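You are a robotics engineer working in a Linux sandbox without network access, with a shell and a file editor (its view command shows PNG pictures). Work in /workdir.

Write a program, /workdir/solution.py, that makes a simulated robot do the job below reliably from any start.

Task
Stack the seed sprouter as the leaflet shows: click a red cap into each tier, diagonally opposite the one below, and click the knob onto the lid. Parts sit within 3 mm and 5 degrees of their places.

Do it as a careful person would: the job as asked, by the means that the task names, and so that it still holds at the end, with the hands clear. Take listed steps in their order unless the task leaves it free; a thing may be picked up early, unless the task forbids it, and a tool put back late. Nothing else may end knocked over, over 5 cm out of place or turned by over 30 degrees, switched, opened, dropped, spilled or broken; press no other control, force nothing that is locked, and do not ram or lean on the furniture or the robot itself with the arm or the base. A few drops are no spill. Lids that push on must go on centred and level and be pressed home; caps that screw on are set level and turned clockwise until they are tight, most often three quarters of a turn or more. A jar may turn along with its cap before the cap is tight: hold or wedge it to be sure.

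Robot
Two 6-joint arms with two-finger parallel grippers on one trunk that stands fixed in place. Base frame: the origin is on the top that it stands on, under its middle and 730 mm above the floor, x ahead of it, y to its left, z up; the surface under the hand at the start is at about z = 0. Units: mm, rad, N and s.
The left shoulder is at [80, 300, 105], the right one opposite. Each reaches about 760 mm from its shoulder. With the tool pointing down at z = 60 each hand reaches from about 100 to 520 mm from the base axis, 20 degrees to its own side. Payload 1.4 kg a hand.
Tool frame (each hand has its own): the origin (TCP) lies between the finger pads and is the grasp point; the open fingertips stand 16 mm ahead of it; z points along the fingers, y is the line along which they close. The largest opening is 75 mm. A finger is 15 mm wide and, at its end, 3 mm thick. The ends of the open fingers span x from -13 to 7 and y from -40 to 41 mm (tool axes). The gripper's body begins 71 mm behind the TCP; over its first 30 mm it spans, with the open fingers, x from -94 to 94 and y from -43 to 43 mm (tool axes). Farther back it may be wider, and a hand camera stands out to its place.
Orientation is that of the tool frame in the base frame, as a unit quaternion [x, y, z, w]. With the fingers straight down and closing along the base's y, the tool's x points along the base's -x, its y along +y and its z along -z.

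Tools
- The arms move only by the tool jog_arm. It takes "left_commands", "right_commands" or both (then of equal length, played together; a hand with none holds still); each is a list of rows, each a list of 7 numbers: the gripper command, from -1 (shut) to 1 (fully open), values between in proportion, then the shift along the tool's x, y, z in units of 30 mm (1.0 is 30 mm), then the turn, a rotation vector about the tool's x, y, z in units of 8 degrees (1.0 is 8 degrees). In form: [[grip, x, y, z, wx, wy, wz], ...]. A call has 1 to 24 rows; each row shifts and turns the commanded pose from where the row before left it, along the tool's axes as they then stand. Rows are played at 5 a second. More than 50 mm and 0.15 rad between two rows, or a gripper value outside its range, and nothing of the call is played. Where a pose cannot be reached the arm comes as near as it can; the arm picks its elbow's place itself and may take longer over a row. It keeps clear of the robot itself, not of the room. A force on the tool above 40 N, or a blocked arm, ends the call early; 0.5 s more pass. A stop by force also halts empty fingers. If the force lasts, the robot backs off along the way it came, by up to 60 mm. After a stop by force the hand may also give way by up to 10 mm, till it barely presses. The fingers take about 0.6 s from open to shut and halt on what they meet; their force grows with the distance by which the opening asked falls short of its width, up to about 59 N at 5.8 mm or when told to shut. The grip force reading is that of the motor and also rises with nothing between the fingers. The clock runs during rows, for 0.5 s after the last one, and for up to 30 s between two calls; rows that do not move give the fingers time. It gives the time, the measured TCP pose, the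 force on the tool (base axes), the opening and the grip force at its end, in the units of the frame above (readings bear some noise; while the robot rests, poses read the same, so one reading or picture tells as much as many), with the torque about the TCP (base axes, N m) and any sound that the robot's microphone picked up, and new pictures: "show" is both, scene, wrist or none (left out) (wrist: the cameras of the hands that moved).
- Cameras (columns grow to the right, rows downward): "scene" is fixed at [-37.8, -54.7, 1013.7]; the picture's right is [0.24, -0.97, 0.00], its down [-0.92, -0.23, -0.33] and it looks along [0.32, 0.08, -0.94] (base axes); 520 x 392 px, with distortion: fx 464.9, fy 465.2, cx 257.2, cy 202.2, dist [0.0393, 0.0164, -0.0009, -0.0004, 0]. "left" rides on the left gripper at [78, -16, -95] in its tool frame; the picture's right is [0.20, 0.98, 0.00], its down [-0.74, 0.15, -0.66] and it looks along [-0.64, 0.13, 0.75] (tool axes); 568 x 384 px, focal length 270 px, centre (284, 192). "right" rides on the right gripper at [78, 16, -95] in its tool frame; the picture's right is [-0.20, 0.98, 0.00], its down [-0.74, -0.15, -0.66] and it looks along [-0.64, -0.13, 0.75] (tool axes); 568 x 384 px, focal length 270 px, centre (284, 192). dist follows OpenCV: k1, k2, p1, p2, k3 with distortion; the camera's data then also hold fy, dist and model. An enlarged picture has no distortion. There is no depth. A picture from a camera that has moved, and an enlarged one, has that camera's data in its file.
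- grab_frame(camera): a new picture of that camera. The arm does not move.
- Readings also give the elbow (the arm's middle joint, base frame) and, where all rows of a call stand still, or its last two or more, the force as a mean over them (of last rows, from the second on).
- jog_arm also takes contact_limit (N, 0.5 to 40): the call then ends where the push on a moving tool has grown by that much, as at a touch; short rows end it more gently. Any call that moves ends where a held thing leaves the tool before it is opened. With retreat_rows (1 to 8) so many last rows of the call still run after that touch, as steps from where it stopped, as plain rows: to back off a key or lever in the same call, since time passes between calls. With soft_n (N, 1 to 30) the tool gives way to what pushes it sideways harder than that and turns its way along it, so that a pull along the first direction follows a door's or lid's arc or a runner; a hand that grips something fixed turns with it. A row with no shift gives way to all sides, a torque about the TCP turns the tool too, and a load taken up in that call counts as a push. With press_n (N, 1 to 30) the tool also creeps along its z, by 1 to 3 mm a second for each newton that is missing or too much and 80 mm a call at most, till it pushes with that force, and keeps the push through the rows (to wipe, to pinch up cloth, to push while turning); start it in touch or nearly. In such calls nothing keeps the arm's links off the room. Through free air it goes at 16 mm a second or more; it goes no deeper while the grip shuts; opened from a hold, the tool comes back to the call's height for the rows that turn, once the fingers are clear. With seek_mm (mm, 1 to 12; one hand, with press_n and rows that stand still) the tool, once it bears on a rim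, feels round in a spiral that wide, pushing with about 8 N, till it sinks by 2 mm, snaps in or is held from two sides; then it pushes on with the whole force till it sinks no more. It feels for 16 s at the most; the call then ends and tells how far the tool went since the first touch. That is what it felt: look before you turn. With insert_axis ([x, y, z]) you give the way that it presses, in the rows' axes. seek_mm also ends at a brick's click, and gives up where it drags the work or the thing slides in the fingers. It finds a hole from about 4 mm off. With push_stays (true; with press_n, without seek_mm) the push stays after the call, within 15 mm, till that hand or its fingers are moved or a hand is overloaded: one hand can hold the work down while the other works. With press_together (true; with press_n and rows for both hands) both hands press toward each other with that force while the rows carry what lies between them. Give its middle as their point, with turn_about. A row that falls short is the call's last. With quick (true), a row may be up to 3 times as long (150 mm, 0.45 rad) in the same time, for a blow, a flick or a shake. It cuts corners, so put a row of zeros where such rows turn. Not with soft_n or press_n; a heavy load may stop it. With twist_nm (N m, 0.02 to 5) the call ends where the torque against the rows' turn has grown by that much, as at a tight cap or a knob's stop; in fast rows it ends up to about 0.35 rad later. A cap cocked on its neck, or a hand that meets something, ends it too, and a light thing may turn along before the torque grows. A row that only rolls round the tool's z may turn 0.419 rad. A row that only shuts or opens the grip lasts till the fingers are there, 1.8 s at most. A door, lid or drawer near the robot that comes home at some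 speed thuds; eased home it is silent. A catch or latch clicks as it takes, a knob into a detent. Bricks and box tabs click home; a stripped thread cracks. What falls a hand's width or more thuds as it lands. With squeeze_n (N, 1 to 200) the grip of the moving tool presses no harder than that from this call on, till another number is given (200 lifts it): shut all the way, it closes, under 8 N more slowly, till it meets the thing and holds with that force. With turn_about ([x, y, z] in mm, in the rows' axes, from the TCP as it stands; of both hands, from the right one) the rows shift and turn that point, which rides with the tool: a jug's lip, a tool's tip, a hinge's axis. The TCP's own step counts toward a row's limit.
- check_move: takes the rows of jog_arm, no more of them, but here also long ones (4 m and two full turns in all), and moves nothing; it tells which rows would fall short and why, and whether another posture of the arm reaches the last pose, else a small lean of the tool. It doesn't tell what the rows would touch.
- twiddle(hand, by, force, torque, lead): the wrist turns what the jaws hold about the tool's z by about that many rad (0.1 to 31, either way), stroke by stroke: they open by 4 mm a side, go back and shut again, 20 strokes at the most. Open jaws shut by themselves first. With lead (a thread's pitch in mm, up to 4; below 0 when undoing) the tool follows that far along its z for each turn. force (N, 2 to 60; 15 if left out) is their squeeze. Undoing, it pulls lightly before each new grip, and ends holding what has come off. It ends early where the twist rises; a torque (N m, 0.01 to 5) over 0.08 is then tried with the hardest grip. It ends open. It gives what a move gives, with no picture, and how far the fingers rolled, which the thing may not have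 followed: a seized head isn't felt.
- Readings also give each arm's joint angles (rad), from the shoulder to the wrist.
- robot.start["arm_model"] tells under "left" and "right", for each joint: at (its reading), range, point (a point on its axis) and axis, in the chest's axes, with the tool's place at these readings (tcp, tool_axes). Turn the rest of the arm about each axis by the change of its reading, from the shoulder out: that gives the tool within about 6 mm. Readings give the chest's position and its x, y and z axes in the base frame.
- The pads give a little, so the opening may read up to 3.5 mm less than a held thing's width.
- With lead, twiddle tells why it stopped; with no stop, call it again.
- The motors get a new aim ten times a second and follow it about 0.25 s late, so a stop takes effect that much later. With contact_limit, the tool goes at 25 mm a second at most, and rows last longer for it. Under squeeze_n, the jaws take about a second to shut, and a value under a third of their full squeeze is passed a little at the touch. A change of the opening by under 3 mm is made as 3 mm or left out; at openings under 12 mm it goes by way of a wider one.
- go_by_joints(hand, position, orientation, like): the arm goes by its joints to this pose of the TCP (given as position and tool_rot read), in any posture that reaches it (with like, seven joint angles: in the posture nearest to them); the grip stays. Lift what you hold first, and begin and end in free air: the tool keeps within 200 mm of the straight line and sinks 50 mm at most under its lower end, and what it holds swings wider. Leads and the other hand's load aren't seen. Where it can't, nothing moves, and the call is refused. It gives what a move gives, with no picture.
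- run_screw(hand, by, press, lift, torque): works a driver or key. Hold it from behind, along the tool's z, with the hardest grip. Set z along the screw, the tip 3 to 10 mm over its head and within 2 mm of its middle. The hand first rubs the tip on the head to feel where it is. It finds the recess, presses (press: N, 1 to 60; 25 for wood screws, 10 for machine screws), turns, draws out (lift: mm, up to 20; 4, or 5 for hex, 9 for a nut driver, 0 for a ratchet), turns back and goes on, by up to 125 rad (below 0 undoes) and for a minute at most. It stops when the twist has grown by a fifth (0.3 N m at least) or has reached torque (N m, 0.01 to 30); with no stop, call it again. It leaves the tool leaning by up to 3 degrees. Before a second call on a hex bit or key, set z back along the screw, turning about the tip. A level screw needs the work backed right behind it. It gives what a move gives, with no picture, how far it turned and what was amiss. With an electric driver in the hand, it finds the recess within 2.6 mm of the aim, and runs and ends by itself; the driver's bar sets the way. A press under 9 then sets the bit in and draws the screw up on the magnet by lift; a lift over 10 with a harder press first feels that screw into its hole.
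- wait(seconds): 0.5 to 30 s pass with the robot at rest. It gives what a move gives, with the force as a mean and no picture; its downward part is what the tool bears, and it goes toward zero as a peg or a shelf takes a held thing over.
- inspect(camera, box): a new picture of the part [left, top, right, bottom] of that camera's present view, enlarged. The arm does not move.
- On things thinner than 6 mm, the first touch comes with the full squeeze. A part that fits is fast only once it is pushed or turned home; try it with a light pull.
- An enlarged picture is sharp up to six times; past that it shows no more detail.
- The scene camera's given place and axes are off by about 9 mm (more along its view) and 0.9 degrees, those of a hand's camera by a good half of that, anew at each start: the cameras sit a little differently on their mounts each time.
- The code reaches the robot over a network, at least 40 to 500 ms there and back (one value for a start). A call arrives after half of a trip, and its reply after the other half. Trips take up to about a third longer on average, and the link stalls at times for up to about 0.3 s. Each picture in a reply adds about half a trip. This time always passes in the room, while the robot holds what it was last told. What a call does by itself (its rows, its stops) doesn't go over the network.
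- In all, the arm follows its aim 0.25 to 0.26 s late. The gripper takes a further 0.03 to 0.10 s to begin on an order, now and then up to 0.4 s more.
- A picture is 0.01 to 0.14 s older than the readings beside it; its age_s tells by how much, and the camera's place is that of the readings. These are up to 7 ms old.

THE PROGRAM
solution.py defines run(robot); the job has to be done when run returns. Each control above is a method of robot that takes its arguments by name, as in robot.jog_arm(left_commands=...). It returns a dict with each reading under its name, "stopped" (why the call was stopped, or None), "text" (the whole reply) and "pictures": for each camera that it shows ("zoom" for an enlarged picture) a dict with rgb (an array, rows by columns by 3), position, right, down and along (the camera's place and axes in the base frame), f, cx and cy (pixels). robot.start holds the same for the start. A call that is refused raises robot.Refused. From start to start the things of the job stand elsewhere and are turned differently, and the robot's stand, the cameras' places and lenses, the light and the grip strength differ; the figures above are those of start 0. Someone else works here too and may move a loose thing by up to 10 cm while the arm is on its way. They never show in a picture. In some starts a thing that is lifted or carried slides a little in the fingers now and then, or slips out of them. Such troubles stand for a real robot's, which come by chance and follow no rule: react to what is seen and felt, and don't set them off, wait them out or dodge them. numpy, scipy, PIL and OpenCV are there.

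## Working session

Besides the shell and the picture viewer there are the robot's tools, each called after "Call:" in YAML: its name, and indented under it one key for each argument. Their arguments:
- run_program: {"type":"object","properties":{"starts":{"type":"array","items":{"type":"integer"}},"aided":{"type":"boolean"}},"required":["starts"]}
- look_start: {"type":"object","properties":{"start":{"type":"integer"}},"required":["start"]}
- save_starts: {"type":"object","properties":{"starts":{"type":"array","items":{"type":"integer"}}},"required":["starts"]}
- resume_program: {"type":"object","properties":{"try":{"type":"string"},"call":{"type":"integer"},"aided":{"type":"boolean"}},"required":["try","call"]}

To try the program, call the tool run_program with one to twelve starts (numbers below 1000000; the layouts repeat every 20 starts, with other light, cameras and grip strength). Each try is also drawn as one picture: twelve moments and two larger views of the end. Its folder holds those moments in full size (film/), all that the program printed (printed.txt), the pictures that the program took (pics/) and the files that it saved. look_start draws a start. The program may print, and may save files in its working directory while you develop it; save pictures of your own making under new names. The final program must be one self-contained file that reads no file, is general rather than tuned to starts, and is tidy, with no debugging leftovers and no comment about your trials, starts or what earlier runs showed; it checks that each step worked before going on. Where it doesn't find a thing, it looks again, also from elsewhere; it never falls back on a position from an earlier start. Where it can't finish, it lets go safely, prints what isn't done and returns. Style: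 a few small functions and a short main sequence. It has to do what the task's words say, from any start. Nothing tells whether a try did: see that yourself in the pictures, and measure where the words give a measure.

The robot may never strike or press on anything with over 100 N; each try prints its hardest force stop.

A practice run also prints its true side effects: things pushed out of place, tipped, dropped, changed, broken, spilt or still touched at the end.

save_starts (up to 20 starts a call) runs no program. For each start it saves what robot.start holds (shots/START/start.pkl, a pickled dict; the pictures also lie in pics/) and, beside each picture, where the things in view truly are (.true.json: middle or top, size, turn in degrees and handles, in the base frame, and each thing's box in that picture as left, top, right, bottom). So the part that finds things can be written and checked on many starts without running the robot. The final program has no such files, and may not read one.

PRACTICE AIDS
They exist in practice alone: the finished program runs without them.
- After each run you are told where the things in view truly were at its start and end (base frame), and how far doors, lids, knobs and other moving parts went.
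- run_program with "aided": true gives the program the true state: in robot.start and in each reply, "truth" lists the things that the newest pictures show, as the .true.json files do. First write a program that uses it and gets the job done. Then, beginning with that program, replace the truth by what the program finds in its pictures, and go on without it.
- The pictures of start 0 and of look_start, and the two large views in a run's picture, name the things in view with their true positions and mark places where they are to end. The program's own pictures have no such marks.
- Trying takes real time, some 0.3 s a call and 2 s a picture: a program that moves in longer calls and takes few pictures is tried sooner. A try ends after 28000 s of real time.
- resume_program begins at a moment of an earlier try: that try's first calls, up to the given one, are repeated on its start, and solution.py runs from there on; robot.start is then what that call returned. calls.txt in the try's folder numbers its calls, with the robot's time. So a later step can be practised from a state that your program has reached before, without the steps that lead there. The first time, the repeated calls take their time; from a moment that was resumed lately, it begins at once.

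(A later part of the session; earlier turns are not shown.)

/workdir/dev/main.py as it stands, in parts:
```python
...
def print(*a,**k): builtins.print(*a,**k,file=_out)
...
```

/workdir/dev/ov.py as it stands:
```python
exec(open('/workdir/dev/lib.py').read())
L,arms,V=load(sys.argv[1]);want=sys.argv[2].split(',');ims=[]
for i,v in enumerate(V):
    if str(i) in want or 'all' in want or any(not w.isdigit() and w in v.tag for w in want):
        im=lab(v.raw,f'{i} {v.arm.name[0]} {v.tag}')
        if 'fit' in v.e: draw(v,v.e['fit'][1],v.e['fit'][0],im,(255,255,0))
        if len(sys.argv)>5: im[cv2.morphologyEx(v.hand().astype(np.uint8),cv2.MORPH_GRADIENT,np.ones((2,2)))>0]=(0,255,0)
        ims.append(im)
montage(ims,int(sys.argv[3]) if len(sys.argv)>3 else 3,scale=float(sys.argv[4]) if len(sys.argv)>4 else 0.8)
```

```bash
cd /workdir && for s in 60 61 63 68 70; do echo "######## $s"; cut -c1-220 runs/026_start$s/out.txt | tail -45; done
```

```text
######## 60
GAVE UP the right arm stopped on its way: it fell short
state end.pkl at call 137
  [call 138 grab_frame says: taken ['taken'] ]
END c(-112,-294,9;317/90) l(154,-127,18;356/7) c(-72,423,19;161/90) c(43,469,19;102/90) k(172,-251,24;197/0) b(0,0,25;0/0) t(-13,308,32;172/0) t(134,392,32;158/0) t(4,-225,32;176/0)
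######## 61
state s4.pkl at call 507
===== tier 5
PLAN tier left 0.83 last  w 27 from [499.8 227.3  31.1] to [311.7 -57.1 114.6] tilts 25 25
  [513 #92] confirm tier share 0.91 [-0.7  3.7  3.7 -0.1  0.4 -0.6] w 26.9
  [517 #93] confirm tier share 0.95 [-0.5 -1.3  0.1  0.2  0.3  0.1] w 26.9
  [534 #94] check_hold tier share 0.91 [-0.1  0.7 -0.2 -0.3 -0.2  0.5] w 2.8
  [549] lower tier rest 0.1 [ 0.7 -0.7] ([302.0, -60.0, 102.0], -9.0, 0, [80.0, 124.0])
  [555 #95] confirm tier share 0.89 [-1.3 -0.1 -1.4 -0.4 -0.9 -0.1] w 14.6
state s5.pkl at call 555
===== cap 6
PLAN cap left 0.37 lean 19  w 42 from [301.  196.8  19.1] to [275.  125.   12.9] tilts -22 49
  [559 #96] confirm cap share 0.97 [-2.  -0.2 -0.1 -0.1  1.   0.1] w 41.7
  [582] lower cap rest 0.5 [0.9 0. ] ([268.0, 116.0, 23.0], 16.0, 19, [9.0, 38.0])
  [591 #98] examine cap True [278.  129.9  20.7] lean 1 yaw 39 ([271.0, 123.0, 21.0], 20.0, 0, [10.0, 32.0])
PLAN cap right 0.69 last  w 42 from [278.  129.9  20.7] to [278.9 -78.1 122.7] tilts 23 24
  [597 #99] confirm cap share 0.98 [-1.1 -2.8  1.3  0.4 -0.4 -0.1] w 41.7
  [613 #100] check_hold cap share 0.70 [ 0.2  0.4  0.5  0.1 -0.2 -0.1] w 16.8
  [614 #101] confirm tier share 0.86 [ -0.2 -12.2  -2.1  -0.2  -0.5   0.1] w 16.8
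  [623] lower cap rest 14.0 [-0.   0.2] ([267.0, -93.0, 147.0], 77.0, 1, [136.0, 158.0])
  [632] rub False ([267.0, -96.0, 147.0], 77.0, 1, [136.0, 158.0]) ([301.0, -60.0, 139.0], 170.0, 0, [117.0, 161.0])
  [635 #102] check_hold cap share 0.70 [ 0.   0.1 -0.   0.  -0.1 -0. ] w 16.8
  [636 #103] confirm tier share 0.72 [-0.1  9.1 -0.  -0.4 -0.3  0.3] w 16.8
  [650] lower cap rest 0.4 [1.6 0.2] ([268.0, -83.0, 133.0], 78.0, 1, [122.0, 144.0])
    snap at 17 F [ 0.4 -0.2 14.8] moved [ 0.7 -2.5 -2.1] slack 0.26
state s6.pkl at call 660
===== lid 7
PLAN lid right 0.84 last  w 36 from [ 442.4 -358.3   21.1] to [310.4 -57.7 152.6] tilts 23 24
  [663 #104] confirm tier share 0.86 [ 0.7 -0.   0.6 -0.1  0.1 -0.2] w 35.8
  [667 #105] confirm lid share 0.92 [-1.6 -0.1 -0.1 -1.2  0.   0. ] w 35.8
  [684 #106] check_hold lid share 0.75 [ 0.4 -0.2  0.4 -0.   0.  -0. ] w 10.9
  [699] lower lid rest -0.7 [-0.2  0.2] ([300.0, -60.0, 166.0], -100.0, 0, [154.0, 177.0])
  [705 #107] confirm lid share 0.75 [-0.6 -0.6 -0.3  0.8  0.6 -0. ] w 23.0
state s7.pkl at call 705
===== knob 8
PLAN knob right 0.80 last  w 54 from [ 460.4 -464.9   26.5] to [310.5 -58.  165.3] tilts 28 28
  [709 #108] confirm knob share 1.00 [-0.7 -1.7  0.5 -0.2 -1.  -0.3] w 54.0
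  [722 #109] check_hold knob share 0.45 None w 29.1
  [723 #110] check_hold knob share 0.47 None w 29.1
Trying again, as the knob has shifted in the fingers
  [call 726 jog_arm says: heard: thud | stopped in row 19 (right hand): the held thing left the tool; the commanded pose is now the measured one ["right joints allow a turn about the tool's z of", 'heard'] ]
  [call 726 jog_arm stopped: stopped in row 19 (right hand): the held thing left the tool; the commanded pose is now the measured one ]
GAVE UP the right arm stopped on its way: stopped in row 19 (right hand): the held thing left the tool; the commanded pose is now the measured one
state end.pkl at call 727
  [call 728 grab_frame says: taken ['taken'] ]
END k(-74,-156,14;125/180) b(0,0,25;0/0) c(-33,-23,58;172/0) t(-1,0,65;0/0) c(31,22,95;221/0) t(-1,-1,102;180/0) c(-35,-24,132;267/0) t(-2,-1,139;-1/0) l(-3,-1,166;89/0)
######## 63
state s4.pkl at call 420
===== tier 5
PLAN tier right 0.72 last  w 27 from [468.6 154.1  29.8] to [ 328.7 -234.4  114.9] tilts 40 40
  [423 #85] confirm tier share 0.75 [ 1.1  1.1  0.4 -0.2 -0.  -0.2] w 28.6
  [428 #86] confirm tier share 0.50 [-1.2  3.2  3.2  0.5 -0.1 -0.2] w 28.6
  [445 #87] check_hold tier share 0.78 [ 0.5  1.   0.6  0.3  0.  -0.7] w 2.7
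  [460] lower tier rest -0.7 [1.3 1.1] ([322.0, -238.0, 102.0], -145.0, 0, [80.0, 124.0])
  [466 #88] confirm tier share 0.50 [-0.4 -1.   0.7  0.3  0.7 -0. ] w 14.7
state s5.pkl at call 466
===== cap 6
PLAN cap right 0.58 lean 90 rough w 50.4 from [365.8 -28.3  10.1] to [365.  20.  19.] tilts 0 -0
  [470 #89] confirm cap share 0.88 [-2.4  0.9 -0.2  0.2 -0.5 -0. ] w 50.7
  [495] lower cap rest -0.3 [0.  0.5] ([352.0, 11.0, 19.0], 124.0, 90, [10.0, 28.0])
  [507 #91] examine cap True [353.4  13.2  18.6] lean 90 yaw -160 ([351.0, 13.0, 19.0], 110.0, 90, [8.0, 30.0])
PLAN cap left 0.57 lean 5  w 42 from [353.4  13.2  18.6] to [260.   20.   10.8] tilts 42 -43
  [510 #92] confirm cap share 0.93 [ 1.4  0.   0.5 -0.6 -1.6  0.4] w 42.1
  [530] lower cap rest 1.6 [ 0.8 -0.5] ([261.0, 22.0, 22.0], -165.0, 6, [10.0, 34.0])
  [539 #94] examine cap True [260.6  20.8  21.4] lean 1 yaw -8 ([259.0, 22.0, 21.0], -166.0, 0, [10.0, 32.0])
PLAN cap right 0.79 last  w 42 from [260.6  20.8  21.4] to [ 337.3 -194.   120.3] tilts 11 12
  [545 #95] confirm cap share 0.96 [ 0.2  6.6  0.9  0.2 -0.7  0.1] w 41.5
  [557 #96] check_hold cap share 1.16 [-0.6  0.   1.2  0.3  0.2  0.1] w 16.9
  [558 #97] confirm tier share 0.66 [-0.8 -1.2 -0.3  0.3  0.1 -0.1] w 16.9
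  [575] lower cap rest 0.8 [-0.6  0.5] ([329.0, -200.0, 133.0], -123.0, 1, [122.0, 144.0])
    snap at 23 F [ 1.1 -1.4 20.7] moved [-0.7 -0.1 -2.2] slack 0.30
state s6.pkl at call 587
===== lid 7
PLAN lid right 0.83 last  w 36 from [ 454.6 -544.5   18.7] to [ 330.2 -234.3  152. ] tilts 23 24
  [590 #98] confirm tier share 0.94 [-0.4  0.4  0.1  0.5  0.1  0.1] w 35.9
  [594 #99] confirm lid share 1.00 [-0.8 -0.8  0.7 -0.1  0.1 -0.3] w 35.9
  [610 #100] check_hold lid share 0.86 [ 0.5  0.8 -0.6 -0.1 -0.2 -0.2] w 10.9
  [621] lower lid rest -1.0 [0.2 0.5] ([321.0, -239.0, 166.0], 35.0, 0, [154.0, 177.0])
  [627 #101] confirm lid share 0.73 [-1.2  0.1  0.1  0.9 -1.   0.1] w 22.9
state s7.pkl at call 627
===== knob 8
PLAN knob right 0.83 last  w 54 from [ 331.6 -566.3   25.3] to [ 329.1 -233.2  164.3] tilts 25 24
  [631 #102] confirm knob share 1.00 [-1.8 -1.5 -0.7 -0.6 -0.  -0.3] w 54.0
  [645 #103] check_hold knob share 0.71 [-0.8  0.5  0.  -0.1 -0.   0. ] w 28.9
  [646 #104] confirm lid share 0.52 None w 28.9
Trying again, as the lid is not where it was
  [call 649 jog_arm says: heard: thud | stopped in row 22 (right hand): the held thing left the tool; the commanded pose is now the measured one ["right joints allow a turn about the tool's z of", 'heard'] ]
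  [call 649 jog_arm stopped: stopped in row 22 (right hand): the held thing left the tool; the commanded pose is now the measured one ]
GAVE UP the right arm stopped on its way: stopped in row 22 (right hand): the held thing left the tool; the commanded pose is now the measured one
state end.pkl at call 650
  [call 651 grab_frame says: taken ['taken'] ]
END k(182,-160,19;147/137) b(0,0,25;0/0) c(5,40,58;305/0) t(-1,1,65;90/0) t(-1,1,102;270/0) t(-1,0,139;90/0) l(-2,0,166;90/0)
######## 68
state s5.pkl at call 689
===== cap 6
PLAN cap right -0.65 lean 19  w 28 from [ 188.  -376.8   10.6] to [170.  -70.    2.9] tilts -22 49
  [694 #106] confirm cap share 0.97 [-2.9 -0.1  0.1 -0.4 -0.8  0.2] w 28.0
  [719] lower cap rest 0.2 [1.  0.3] ([162.0, -71.0, 13.0], -160.0, 18, [0.0, 27.0])
  [728 #108] examine cap True [169.  -69.9  12.2] lean 0 yaw -157 ([153.0, -72.0, 11.0], -149.0, 0, [0.0, 22.0])
PLAN cap left 0.69 last  w 42 from [169.  -69.9  12.2] to [313.7   1.6 121.3] tilts 24 24
  [734 #109] confirm cap share 0.93 [  0.5 -10.2  -1.7   0.   -0.9  -0. ] w 41.8
  [747 #110] check_hold cap share 0.84 [ 0.9  0.  -0.5  0.1  0.1  0. ] w 16.8
  [748 #111] confirm tier share 0.55 [ 1.8  0.9 -0.3  0.1 -0.5  0.8] w 16.8
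  [763] lower cap rest 0.1 [ 0.2 -0.2] ([296.0, 10.0, 133.0], -47.0, 1, [122.0, 144.0])
    snap at 14 F [ 0.2 -0.9 14.3] moved [-0.8  0.8 -1.5] slack 0.36
state s6.pkl at call 772
===== lid 7
PLAN lid right 0.83 last  w 36 from [ 438.8 -273.6   21.1] to [318.3 -37.  153. ] tilts 23 24
  [778 #112] confirm tier share 0.98 [-0.4  6.3  2.2  0.3 -0.5 -0.5] w 36.0
  [781 #113] confirm lid share 1.03 [ 3.1 -2.9 -0.1 -0.6 -0.1 -0.5] w 36.0
  [call 795 jog_arm says: stopped in row 4 (right hand): the held thing left the tool; the commanded pose is now the measured one ["right joints allow a turn about the tool's z of"] ]
  [call 795 jog_arm stopped: stopped in row 4 (right hand): the held thing left the tool; the commanded pose is now the measured one ]
Trying again, as the right arm stopped on its way: stopped in row 4 (right hand): the held thing left the tool; the commanded pose is now the measured one
  [800 #114] <genexpr> lid share 0.43 None w 0.0
  [802 #115] <genexpr> lid share 0.36 None w 0.0
  [802 #115] examine lid False [ 448.7 -233.5   26. ] lean 0 yaw 89 ([427.0, -252.0, 22.0], 85.0, 0, [10.0, 33.0])
  [806 #117] <genexpr> lid share 0.96 [-0.1  0.4 -1.1  0.2  0.2  0.3] w 0.0
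  [806 #117] examine lid True [ 438.9 -258.6   20.5] lean 0 yaw 84 ([427.0, -252.0, 22.0], 85.0, 0, [10.0, 33.0])
PLAN lid right 0.83 last  w 36 from [ 438.9 -258.6   20.5] to [318.  -30.7 155.2] tilts 24 24
  [809 #118] confirm tier share 0.88 [-1.2  0.9  0.2  0.7 -0.6 -0. ] w 36.0
  [812 #119] confirm lid share 0.97 [ 2.6 -1.9  0.3 -0.3 -0.1 -0.4] w 36.0
  [call 826 jog_arm says: heard: thud | stopped in row 9 (right hand): the held thing left the tool; the commanded pose is now the measured one ["right joints allow a turn about the tool's z of", 'heard'] ]
  [call 826 jog_arm stopped: stopped in row 9 (right hand): the held thing left the tool; the commanded pose is now the measured one ]
Trying again, as the right arm stopped on its way: stopped in row 9 (right hand): the held thing left the tool; the commanded pose is now the measured one
  [831 #120] <genexpr> lid share 1.00 [12.7 21.6  1.3  0.8  6.2 -0.7] w 0.0
  [831 #120] examine lid True [ 431.  -153.4   17.7] lean 6 yaw 93 ([415.0, -147.0, 18.0], 95.0, 6, [-1.0, 37.0])
PLAN lid right 0.85 last  w 36 from [ 431.  -153.4   17.7] to [316.7 -29.8 155.3] tilts 18 24
  [834 #121] confirm tier share 0.97 [ 0.8 -0.8 -0.2  0.4 -0.5  0.1] w 36.0
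  [838 #122] confirm lid share 0.82 [-0.5  3.5 -0.3  0.1 -0.3 -0.6] w 36.0
  [855 #123] check_hold lid share 0.21 None w 9.5
  [856 #124] check_hold lid share 0.19 None w 9.5
Trying again, as the lid has shifted in the fingers
  [call 861 go_by_joints says: stopped (right hand): the held thing left the tool; the commanded pose is now the measured one [] ]
  [call 861 go_by_joints stopped: stopped (right hand): the held thing left the tool; the commanded pose is now the measured one ]
GAVE UP the right arm stopped: stopped (right hand): the held thing left the tool; the commanded pose is now the measured one
state end.pkl at call 861
  [call 862 grab_frame says: taken ['taken'] ]
END l(-138,91,12;85/0) k(45,-375,24;71/0) b(0,0,25;0/0) c(-5,40,58;53/0) t(-1,1,65;90/0) c(3,-39,95;244/0) t(-1,0,102;271/0) c(-4,40,132;353/0) t(0,1,139;91/0)
######## 70
PLAN knob right 0.77 last  w 54 from [ 350.4 -176.6   14.9] to [ 224.4 -221.1  166.1] tilts 33 32
  [831 #126] confirm knob share 1.00 [-0.2  2.3  0.6 -0.1  0.6  0.2] w 53.8
  [847 #127] check_hold knob share 0.34 None w 28.9
  [848 #128] check_hold knob share 0.34 None w 28.9
Trying again, as the knob has shifted in the fingers
  [863] lower knob rest 0.8 [0.5 0.7] ([354.0, -184.0, 14.0], -16.0, 1, [0.0, 29.0])
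  [872 #130] examine knob True [ 351.1 -177.5   15.1] lean 1 yaw -53 ([355.0, -184.0, 14.0], -15.0, 0, [0.0, 28.0])
PLAN knob right 0.77 last  w 54 from [ 351.1 -177.5   15.1] to [ 224.4 -221.1  166.1] tilts 33 32
  [875 #131] confirm knob share 1.00 [-0.3  2.3  0.6 -0.1  0.5  0.1] w 53.8
  [887 #132] check_hold knob share 0.35 None w 28.9
  [888 #133] check_hold knob share 0.34 None w 28.9
Trying again, as the knob has shifted in the fingers
  [905] lower knob rest 1.5 [-0.4  0.3] ([353.0, -182.0, 14.0], -6.0, 1, [0.0, 29.0])
  [914 #135] examine knob True [ 349.5 -174.9   15. ] lean 1 yaw -50 ([353.0, -182.0, 14.0], -6.0, 0, [0.0, 28.0])
PLAN knob right 0.77 last  w 54 from [ 349.5 -174.9   15. ] to [ 224.4 -221.1  166.1] tilts 33 32
  [917 #136] confirm knob share 1.00 [-0.1  1.   0.4  0.   0.6 -0.2] w 54.6
  [929 #137] check_hold knob share 0.38 None w 28.9
  [930 #138] check_hold knob share 0.37 None w 28.9
Trying again, as the knob has shifted in the fingers
  [948] lower knob rest 1.0 [ 0.5 -0.3] ([353.0, -182.0, 14.0], 0.0, 1, [0.0, 29.0])
  [957 #140] examine knob True [ 350.4 -176.3   15.1] lean 1 yaw -52 ([354.0, -182.0, 14.0], 1.0, 0, [0.0, 28.0])
PLAN knob right 0.77 last  w 54 from [ 350.4 -176.3   15.1] to [ 224.4 -221.1  166.1] tilts 33 32
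  [960 #141] confirm knob share 1.00 [-0.2  2.5  0.2  0.1  0.8 -0.3] w 53.8
  [971 #142] check_hold knob share 0.38 None w 28.9
  [972 #143] check_hold knob share 0.38 None w 28.9
Trying again, as the knob has shifted in the fingers
  [990] lower knob rest 0.4 [0.5 0.1] ([354.0, -183.0, 14.0], 8.0, 1, [0.0, 29.0])
  [999 #145] examine knob True [ 350.6 -176.4   15.1] lean 1 yaw -53 ([354.0, -183.0, 14.0], 8.0, 0, [0.0, 28.0])
PLAN knob right 0.75 last  w 54 from [ 350.6 -176.4   15.1] to [ 224.4 -221.1  166.1] tilts 37 36
  [1002 #146] confirm knob share 1.00 [ 0.6  0.9  0.1  0.   0.5 -0.2] w 53.4
  [1015 #147] check_hold knob share 0.26 None w 28.5
  [1016 #148] check_hold knob share 0.26 None w 28.5
Trying again, as the knob has shifted in the fingers
  [1030] lower knob rest 1.9 [0.4 0.8] ([220.0, -90.0, 14.0], -132.0, 1, [0.0, 28.0])
  [1039 #150] examine knob True [214.9 -84.3  17.4] lean 1 yaw -57 ([221.0, -90.0, 14.0], -132.0, 0, [0.0, 28.0])
PLAN knob right 0.78 last  w 54 from [214.9 -84.3  17.4] to [ 224.4 -221.1  166.1] tilts 31 32
  [1042 #151] confirm knob share 1.00 [ 2.  -0.2  0.3  0.   0.2 -0.3] w 53.4
  [1054 #152] check_hold knob share 0.52 None w 28.9
  [1055 #153] check_hold knob share 0.53 None w 28.9
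Trying again, as the knob has shifted in the fingers
  [call 1058 jog_arm says: heard: thud | stopped in row 24 (right hand): the held thing left the tool; the commanded pose is now the measured one ["right joints allow a turn about the tool's z of", 'heard'] ]
  [call 1058 jog_arm stopped: stopped in row 24 (right hand): the held thing left the tool; the commanded pose is now the measured one ]
GAVE UP the right arm stopped on its way: stopped in row 24 (right hand): the held thing left the tool; the commanded pose is now the measured one
state end.pkl at call 1059
  [call 1060 grab_frame says: taken ['taken'] ]
```

```bash
cd /workdir && python3 dev/ov.py runs/026_start70 127,147,152 3 0.7 h && cp tmp/a.png tmp/b1.png && python3 dev/ov.py runs/026_start63 103,104,101 3 0.7 h && cp tmp/a.png tmp/b2.png; python3 -c "
import cv2,numpy as np
a=cv2.imread('tmp/b1.png');b=cv2.imread('tmp/b2.png');print(a.shape,b.shape);cv2.imwrite('tmp/a.png',np.vstack([a,b]))"; for s in 66 69 67; do echo "######## $s"; cut -c1-200 runs/026_start$s/out.txt | tail -32; done
```

```text
(269, 1193, 3) (269, 1193, 3)
######## 66
  [876 #120] <genexpr> lid share 1.01 [-0.5 -1.1  0.8  0.1  0.8 -0.1] w 0.0
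  [876 #120] examine lid True [ 345.1 -156.8  165.4] lean 0 yaw 21 ([341.0, -164.0, 166.0], 109.0, 0, [154.0, 177.0])
  [880 #122] examine knob True [ 348.3 -310.4   26.1] lean 1 yaw -89 ([343.0, -318.0, 24.0], -58.0, 0, [10.0, 38.0])
PLAN knob right 0.83 last  w 54 from [ 348.3 -310.4   26.1] to [ 345.1 -156.8  166.9] tilts 23 24
  [884 #123] confirm knob share 0.91 [ 2.5  0.2 -1.1 -0.8 -1.1  0.1] w 53.4
  [895 #124] check_hold knob share 0.74 [ 0.2 -1.   0.3 -0.   0.4 -0.1] w 28.9
  [896 #125] confirm lid share 0.54 None w 28.9
Trying again, as the lid is not where it was
  [911] lower knob rest 0.3 [ 0.6 -0.8] ([343.0, -319.0, 24.0], 7.0, 0, [10.0, 38.0])
  [919 #126] <genexpr> lid share 1.00 [-0.3  0.1  0.3  0.2  0.8 -0. ] w 0.0
  [919 #126] examine lid True [ 344.9 -156.7  165.7] lean 0 yaw 21 ([341.0, -164.0, 166.0], 109.0, 0, [154.0, 177.0])
  [923 #128] examine knob True [ 350.1 -310.1   24.9] lean 0 yaw 165 ([343.0, -319.0, 24.0], 7.0, 0, [10.0, 38.0])
PLAN knob right 0.82 last  w 54 from [ 350.1 -310.1   24.9] to [ 344.9 -156.7  167.2] tilts 24 24
  [926 #129] confirm knob share 0.64 [ 0.3 -0.8  0.2 -0.2 -0.5 -0.1] w 54.6
  [939 #130] check_hold knob share 0.62 [-0.1 -1.3 -0.9 -1.  -0.4  0.2] w 28.9
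  [940 #131] confirm lid share 0.57 None w 28.9
Trying again, as the lid is not where it was
  [954] lower knob rest 0.8 [3.1 0.7] ([346.0, -318.0, 24.0], 72.0, 0, [10.0, 38.0])
  [962 #132] <genexpr> lid share 1.01 [ 0.2 -0.1 -0.   0.2  0.8  0.1] w 0.0
  [962 #132] examine lid True [ 345.  -156.8  165.7] lean 0 yaw 21 ([341.0, -164.0, 166.0], 109.0, 0, [154.0, 177.0])
  [966 #134] examine knob True [ 351.8 -310.5   25.9] lean 1 yaw -92 ([346.0, -318.0, 24.0], 72.0, 0, [10.0, 38.0])
PLAN knob right 0.83 last  w 54 from [ 351.8 -310.5   25.9] to [ 345.  -156.8  167.2] tilts 24 24
  [970 #135] confirm knob share 0.94 [ 2.1  0.7 -0.9 -0.8 -0.8  0.1] w 53.8
  [980 #136] check_hold knob share 0.63 [ 0.2 -1.   0.  -0.5 -0.7  0. ] w 28.9
  [981 #137] confirm lid share 0.64 [ 0.3  1.1 -0.8  0.4  0.2  0. ] w 28.9
  [991] lower knob rest 1.2 [-0.5 -0. ] ([342.0, -165.0, 180.0], 124.0, 1, [166.0, 195.0])
    snap at 20 F [-0.7 -0.2 18. ] moved [-2.1 -1.5 -2.9] slack 0.20
state s8.pkl at call 1002
DONE calls 1004 cpu 74
state end.pkl at call 1004
  [call 1005 grab_frame says: taken ['taken'] ]
END b(0,0,25;0/0) c(17,35,58;-1/0) t(0,-1,65;270/0) c(-17,-37,95;202/0) t(0,-2,102;90/0) t(0,-1,139;269/0) l(1,0,166;-1/0) k(1,0,179;14/0)
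######## 69
  [913 #190] examine lid False [ 301.6 -166.4  163.7] lean 0 yaw -7 ([284.0, -171.0, 166.0], -98.0, 0, [154.0, 177.0])
  [926 #196] examine lid False [ 302.2 -167.1  163.1] lean 0 yaw -7 ([284.0, -171.0, 166.0], -98.0, 0, [154.0, 177.0])
  [932 #198] examine lid False [ 300.9 -165.7  163.6] lean 0 yaw -7 ([284.0, -171.0, 166.0], -98.0, 0, [154.0, 177.0])
Trying again, as a lid is not to be found
  [960 #210] examine lid False [ 301.6 -166.4  163.7] lean 0 yaw -7 ([284.0, -171.0, 166.0], -98.0, 0, [154.0, 177.0])
  [973 #216] examine lid False [ 302.4 -167.   163.3] lean 0 yaw -7 ([284.0, -171.0, 166.0], -98.0, 0, [154.0, 177.0])
  [978 #218] examine lid False [ 300.9 -165.6  163.6] lean 0 yaw -7 ([284.0, -171.0, 166.0], -98.0, 0, [154.0, 177.0])
Trying again, as a lid is not to be found
  [1006 #230] examine lid False [ 301.6 -166.4  163.7] lean 0 yaw -7 ([284.0, -171.0, 166.0], -98.0, 0, [154.0, 177.0])
  [1019 #236] examine lid False [ 302.2 -166.8  163.4] lean 0 yaw -7 ([284.0, -171.0, 166.0], -98.0, 0, [154.0, 177.0])
  [1024 #238] examine lid False [ 300.8 -165.4  163.8] lean 0 yaw -7 ([284.0, -171.0, 166.0], -98.0, 0, [154.0, 177.0])
Trying again, as a lid is not to be found
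  [1052 #250] examine lid False [ 301.6 -166.4  163.7] lean 0 yaw -7 ([284.0, -171.0, 166.0], -98.0, 0, [154.0, 177.0])
  [1065 #256] examine lid False [ 302.  -166.5  163.1] lean 0 yaw -7 ([284.0, -171.0, 166.0], -98.0, 0, [154.0, 177.0])
  [1070 #258] examine lid False [ 300.7 -165.5  163.9] lean 0 yaw -7 ([284.0, -171.0, 166.0], -98.0, 0, [154.0, 177.0])
Trying again, as a lid is not to be found
  [1098 #270] examine lid False [ 301.6 -166.4  163.7] lean 0 yaw -7 ([284.0, -171.0, 166.0], -98.0, 0, [154.0, 177.0])
  [1111 #276] examine lid False [ 302.  -166.7  163.2] lean 0 yaw -7 ([284.0, -171.0, 166.0], -98.0, 0, [154.0, 177.0])
  [1116 #278] examine lid False [ 300.6 -165.4  163.7] lean 0 yaw -7 ([284.0, -171.0, 166.0], -98.0, 0, [154.0, 177.0])
Trying again, as a lid is not to be found
  [1144 #290] examine lid False [ 301.6 -166.4  163.7] lean 0 yaw -7 ([284.0, -171.0, 166.0], -98.0, 0, [154.0, 177.0])
  [1157 #296] examine lid False [ 302.2 -166.9  163.1] lean 0 yaw -7 ([284.0, -171.0, 166.0], -98.0, 0, [154.0, 177.0])
  [1162 #298] examine lid False [ 300.8 -165.7  163.9] lean 0 yaw -7 ([284.0, -171.0, 166.0], -98.0, 0, [154.0, 177.0])
Trying again, as a lid is not to be found
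  [1190 #310] examine lid False [ 301.6 -166.4  163.7] lean 0 yaw -7 ([284.0, -171.0, 166.0], -98.0, 0, [154.0, 177.0])
  [1203 #316] examine lid False [ 302.1 -166.7  163.5] lean 0 yaw -7 ([284.0, -171.0, 166.0], -98.0, 0, [154.0, 177.0])
  [1208 #318] examine lid False [ 300.8 -165.5  163.7] lean 0 yaw -7 ([284.0, -171.0, 166.0], -98.0, 0, [154.0, 177.0])
Trying again, as a lid is not to be found
GAVE UP too many tries
state end.pkl at call 1236
  [call 1237 grab_frame says: taken ['taken'] ]
END k(135,-11,14;156/0) b(0,0,25;0/0) c(-24,31,58;223/0) t(-1,-1,65;90/0) c(22,-32,95;11/0) t(-1,-1,102;270/0) t(-2,0,139;90/0) l(-3,0,166;270/0)
######## 67
  [574] lower cap rest 0.7 [ 0.4 -0.5] ([231.0, -127.0, 133.0], -43.0, 1, [122.0, 144.0])
    snap at 20 F [ 0.4  0.4 17.7] moved [-0.8 -0.5 -1.8] slack 0.30
state s6.pkl at call 585
===== lid 7
  [585 #97] examine lid False [-2000.      0.     11.5] lean 0 yaw 0 ([410.0, -510.0, 22.0], 173.0, 0, [10.0, 33.0])
Trying again, as a lid is not to be found
  [632 #117] examine lid False [-2000.      0.     11.5] lean 0 yaw 0 ([410.0, -510.0, 22.0], 173.0, 0, [10.0, 33.0])
Trying again, as a lid is not to be found
  [678 #137] examine lid False [-2000.      0.     11.5] lean 0 yaw 0 ([410.0, -510.0, 22.0], 173.0, 0, [10.0, 33.0])
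Trying again, as a lid is not to be found
  [724 #157] examine lid False [-2000.      0.     11.5] lean 0 yaw 0 ([410.0, -510.0, 22.0], 173.0, 0, [10.0, 33.0])
Trying again, as a lid is not to be found
  [770 #177] examine lid False [-2000.      0.     11.5] lean 0 yaw 0 ([410.0, -510.0, 22.0], 173.0, 0, [10.0, 33.0])
Trying again, as a lid is not to be found
  [817 #197] examine lid False [-2000.      0.     11.5] lean 0 yaw 0 ([410.0, -510.0, 22.0], 173.0, 0, [10.0, 33.0])
Trying again, as a lid is not to be found
  [863 #217] examine lid False [-2000.      0.     11.5] lean 0 yaw 0 ([410.0, -510.0, 22.0], 173.0, 0, [10.0, 33.0])
Trying again, as a lid is not to be found
  [909 #237] examine lid False [-2000.      0.     11.5] lean 0 yaw 0 ([410.0, -510.0, 22.0], 173.0, 0, [10.0, 33.0])
Trying again, as a lid is not to be found
  [955 #257] examine lid False [-2000.      0.     11.5] lean 0 yaw 0 ([410.0, -510.0, 22.0], 173.0, 0, [10.0, 33.0])
Trying again, as a lid is not to be found
  [1001 #277] examine lid False [-2000.      0.     11.5] lean 0 yaw 0 ([410.0, -510.0, 22.0], 173.0, 0, [10.0, 33.0])
Trying again, as a lid is not to be found
  [1047 #297] examine lid False [-2000.      0.     11.5] lean 0 yaw 0 ([410.0, -510.0, 22.0], 173.0, 0, [10.0, 33.0])
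Trying again, as a lid is not to be found
  [1093 #317] examine lid False [-2000.      0.     11.5] lean 0 yaw 0 ([410.0, -510.0, 22.0], 173.0, 0, [10.0, 33.0])
Trying again, as a lid is not to be found
GAVE UP too many tries
state end.pkl at call 1139
  [call 1140 grab_frame says: taken ['taken'] ]
END l(163,-347,22;197/0) k(26,-426,24;240/0) b(0,0,25;0/0) t(-1,0,65;90/0) c(14,-37,95;158/0) t(-1,0,102;271/0) c(-16,36,132;341/0) t(-1,-1,139;90/0)
```

View /workdir/tmp/a.png

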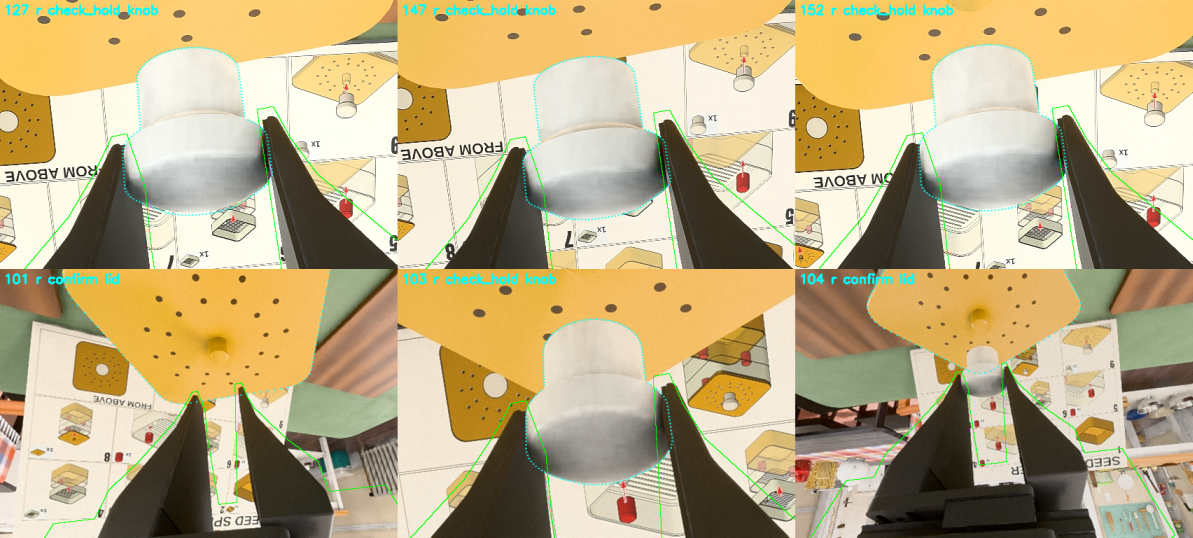

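```bash
cd /workdir && grep -n "lid" runs/026_start69/out.txt | head -20 | cut -c1-200; python3 dev/ov.py runs/026_start69 188,189,190,195,196,197 3 0.7 && cp tmp/a.png tmp/b1.png; python3 dev/ov.py runs/026_start67 13,14,15,16,17,18,19,20,21 3 0.7 && cp tmp/a.png tmp/b2.png; python3 -c "
import cv2,numpy as np
a=cv2.imread('tmp/b1.png');b=cv2.imread('tmp/b2.png');print(a.shape,b.shape);cv2.imwrite('tmp/a.png',np.vstack([a,b]))"
```

```text
2:  [140 #50] <genexpr> lid share 1.00 [-0.1  0.8 -0.7 -0.1  0.  -0.2] w 0.0
3:  [140 #50] examine lid True [ 440.8 -398.9   20.8] lean 0 yaw 0 ([422.0, -402.0, 22.0], -90.0, 0, [10.0, 33.0])
110:===== lid 7
111:PLAN lid right 0.83 last  w 36 from [ 440.8 -398.9   20.8] to [ 303.2 -167.1  152.7] tilts 24 24
113:  [655 #105] confirm lid share 0.85 [ 2.   1.1  1.1 -0.4 -0.1 -0.1] w 35.8
114:  [671 #106] check_hold lid share 0.67 [ 0.1 -0.3 -0.9  0.1  0.5  0.2] w 11.1
115:  [680] lower lid rest 1.0 [ 0.2 -0.6] ([284.0, -171.0, 166.0], -98.0, 1, [154.0, 179.0])
116:  [686 #107] confirm lid share 0.71 [-1.2  0.3 -1.  -0.7  0.8  0.1] w 23.0
122:  [707 #110] confirm lid share 0.59 None w 28.8
123:Trying again, as the lid is not where it was
125:  [729 #110] examine lid False [ 301.6 -166.4  163.7] lean 0 yaw -7 ([284.0, -171.0, 166.0], -98.0, 0, [154.0, 177.0])
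126:  [742 #116] examine lid False [ 302.3 -166.6  163.2] lean 0 yaw -7 ([284.0, -171.0, 166.0], -98.0, 0, [154.0, 177.0])
127:  [747 #118] examine lid False [ 300.9 -165.7  164. ] lean 0 yaw -7 ([284.0, -171.0, 166.0], -98.0, 0, [154.0, 177.0])
128:Trying again, as a lid is not to be found
129:  [775 #130] examine lid False [ 301.6 -166.4  163.7] lean 0 yaw -7 ([284.0, -171.0, 166.0], -98.0, 0, [154.0, 177.0])
130:  [788 #136] examine lid False [ 302.2 -166.7  163.1] lean 0 yaw -7 ([284.0, -171.0, 166.0], -98.0, 0, [154.0, 177.0])
131:  [793 #138] examine lid False [ 300.7 -165.4  163.9] lean 0 yaw -8 ([284.0, -171.0, 166.0], -98.0, 0, [154.0, 177.0])
132:Trying again, as a lid is not to be found
133:  [821 #150] examine lid False [ 301.6 -166.4  163.7] lean 0 yaw -7 ([284.0, -171.0, 166.0], -98.0, 0, [154.0, 177.0])
134:  [834 #156] examine lid False [ 301.8 -166.5  163.3] lean 0 yaw -7 ([284.0, -171.0, 166.0], -98.0, 0, [154.0, 177.0])
(538, 1193, 3) (806, 1193, 3)
```

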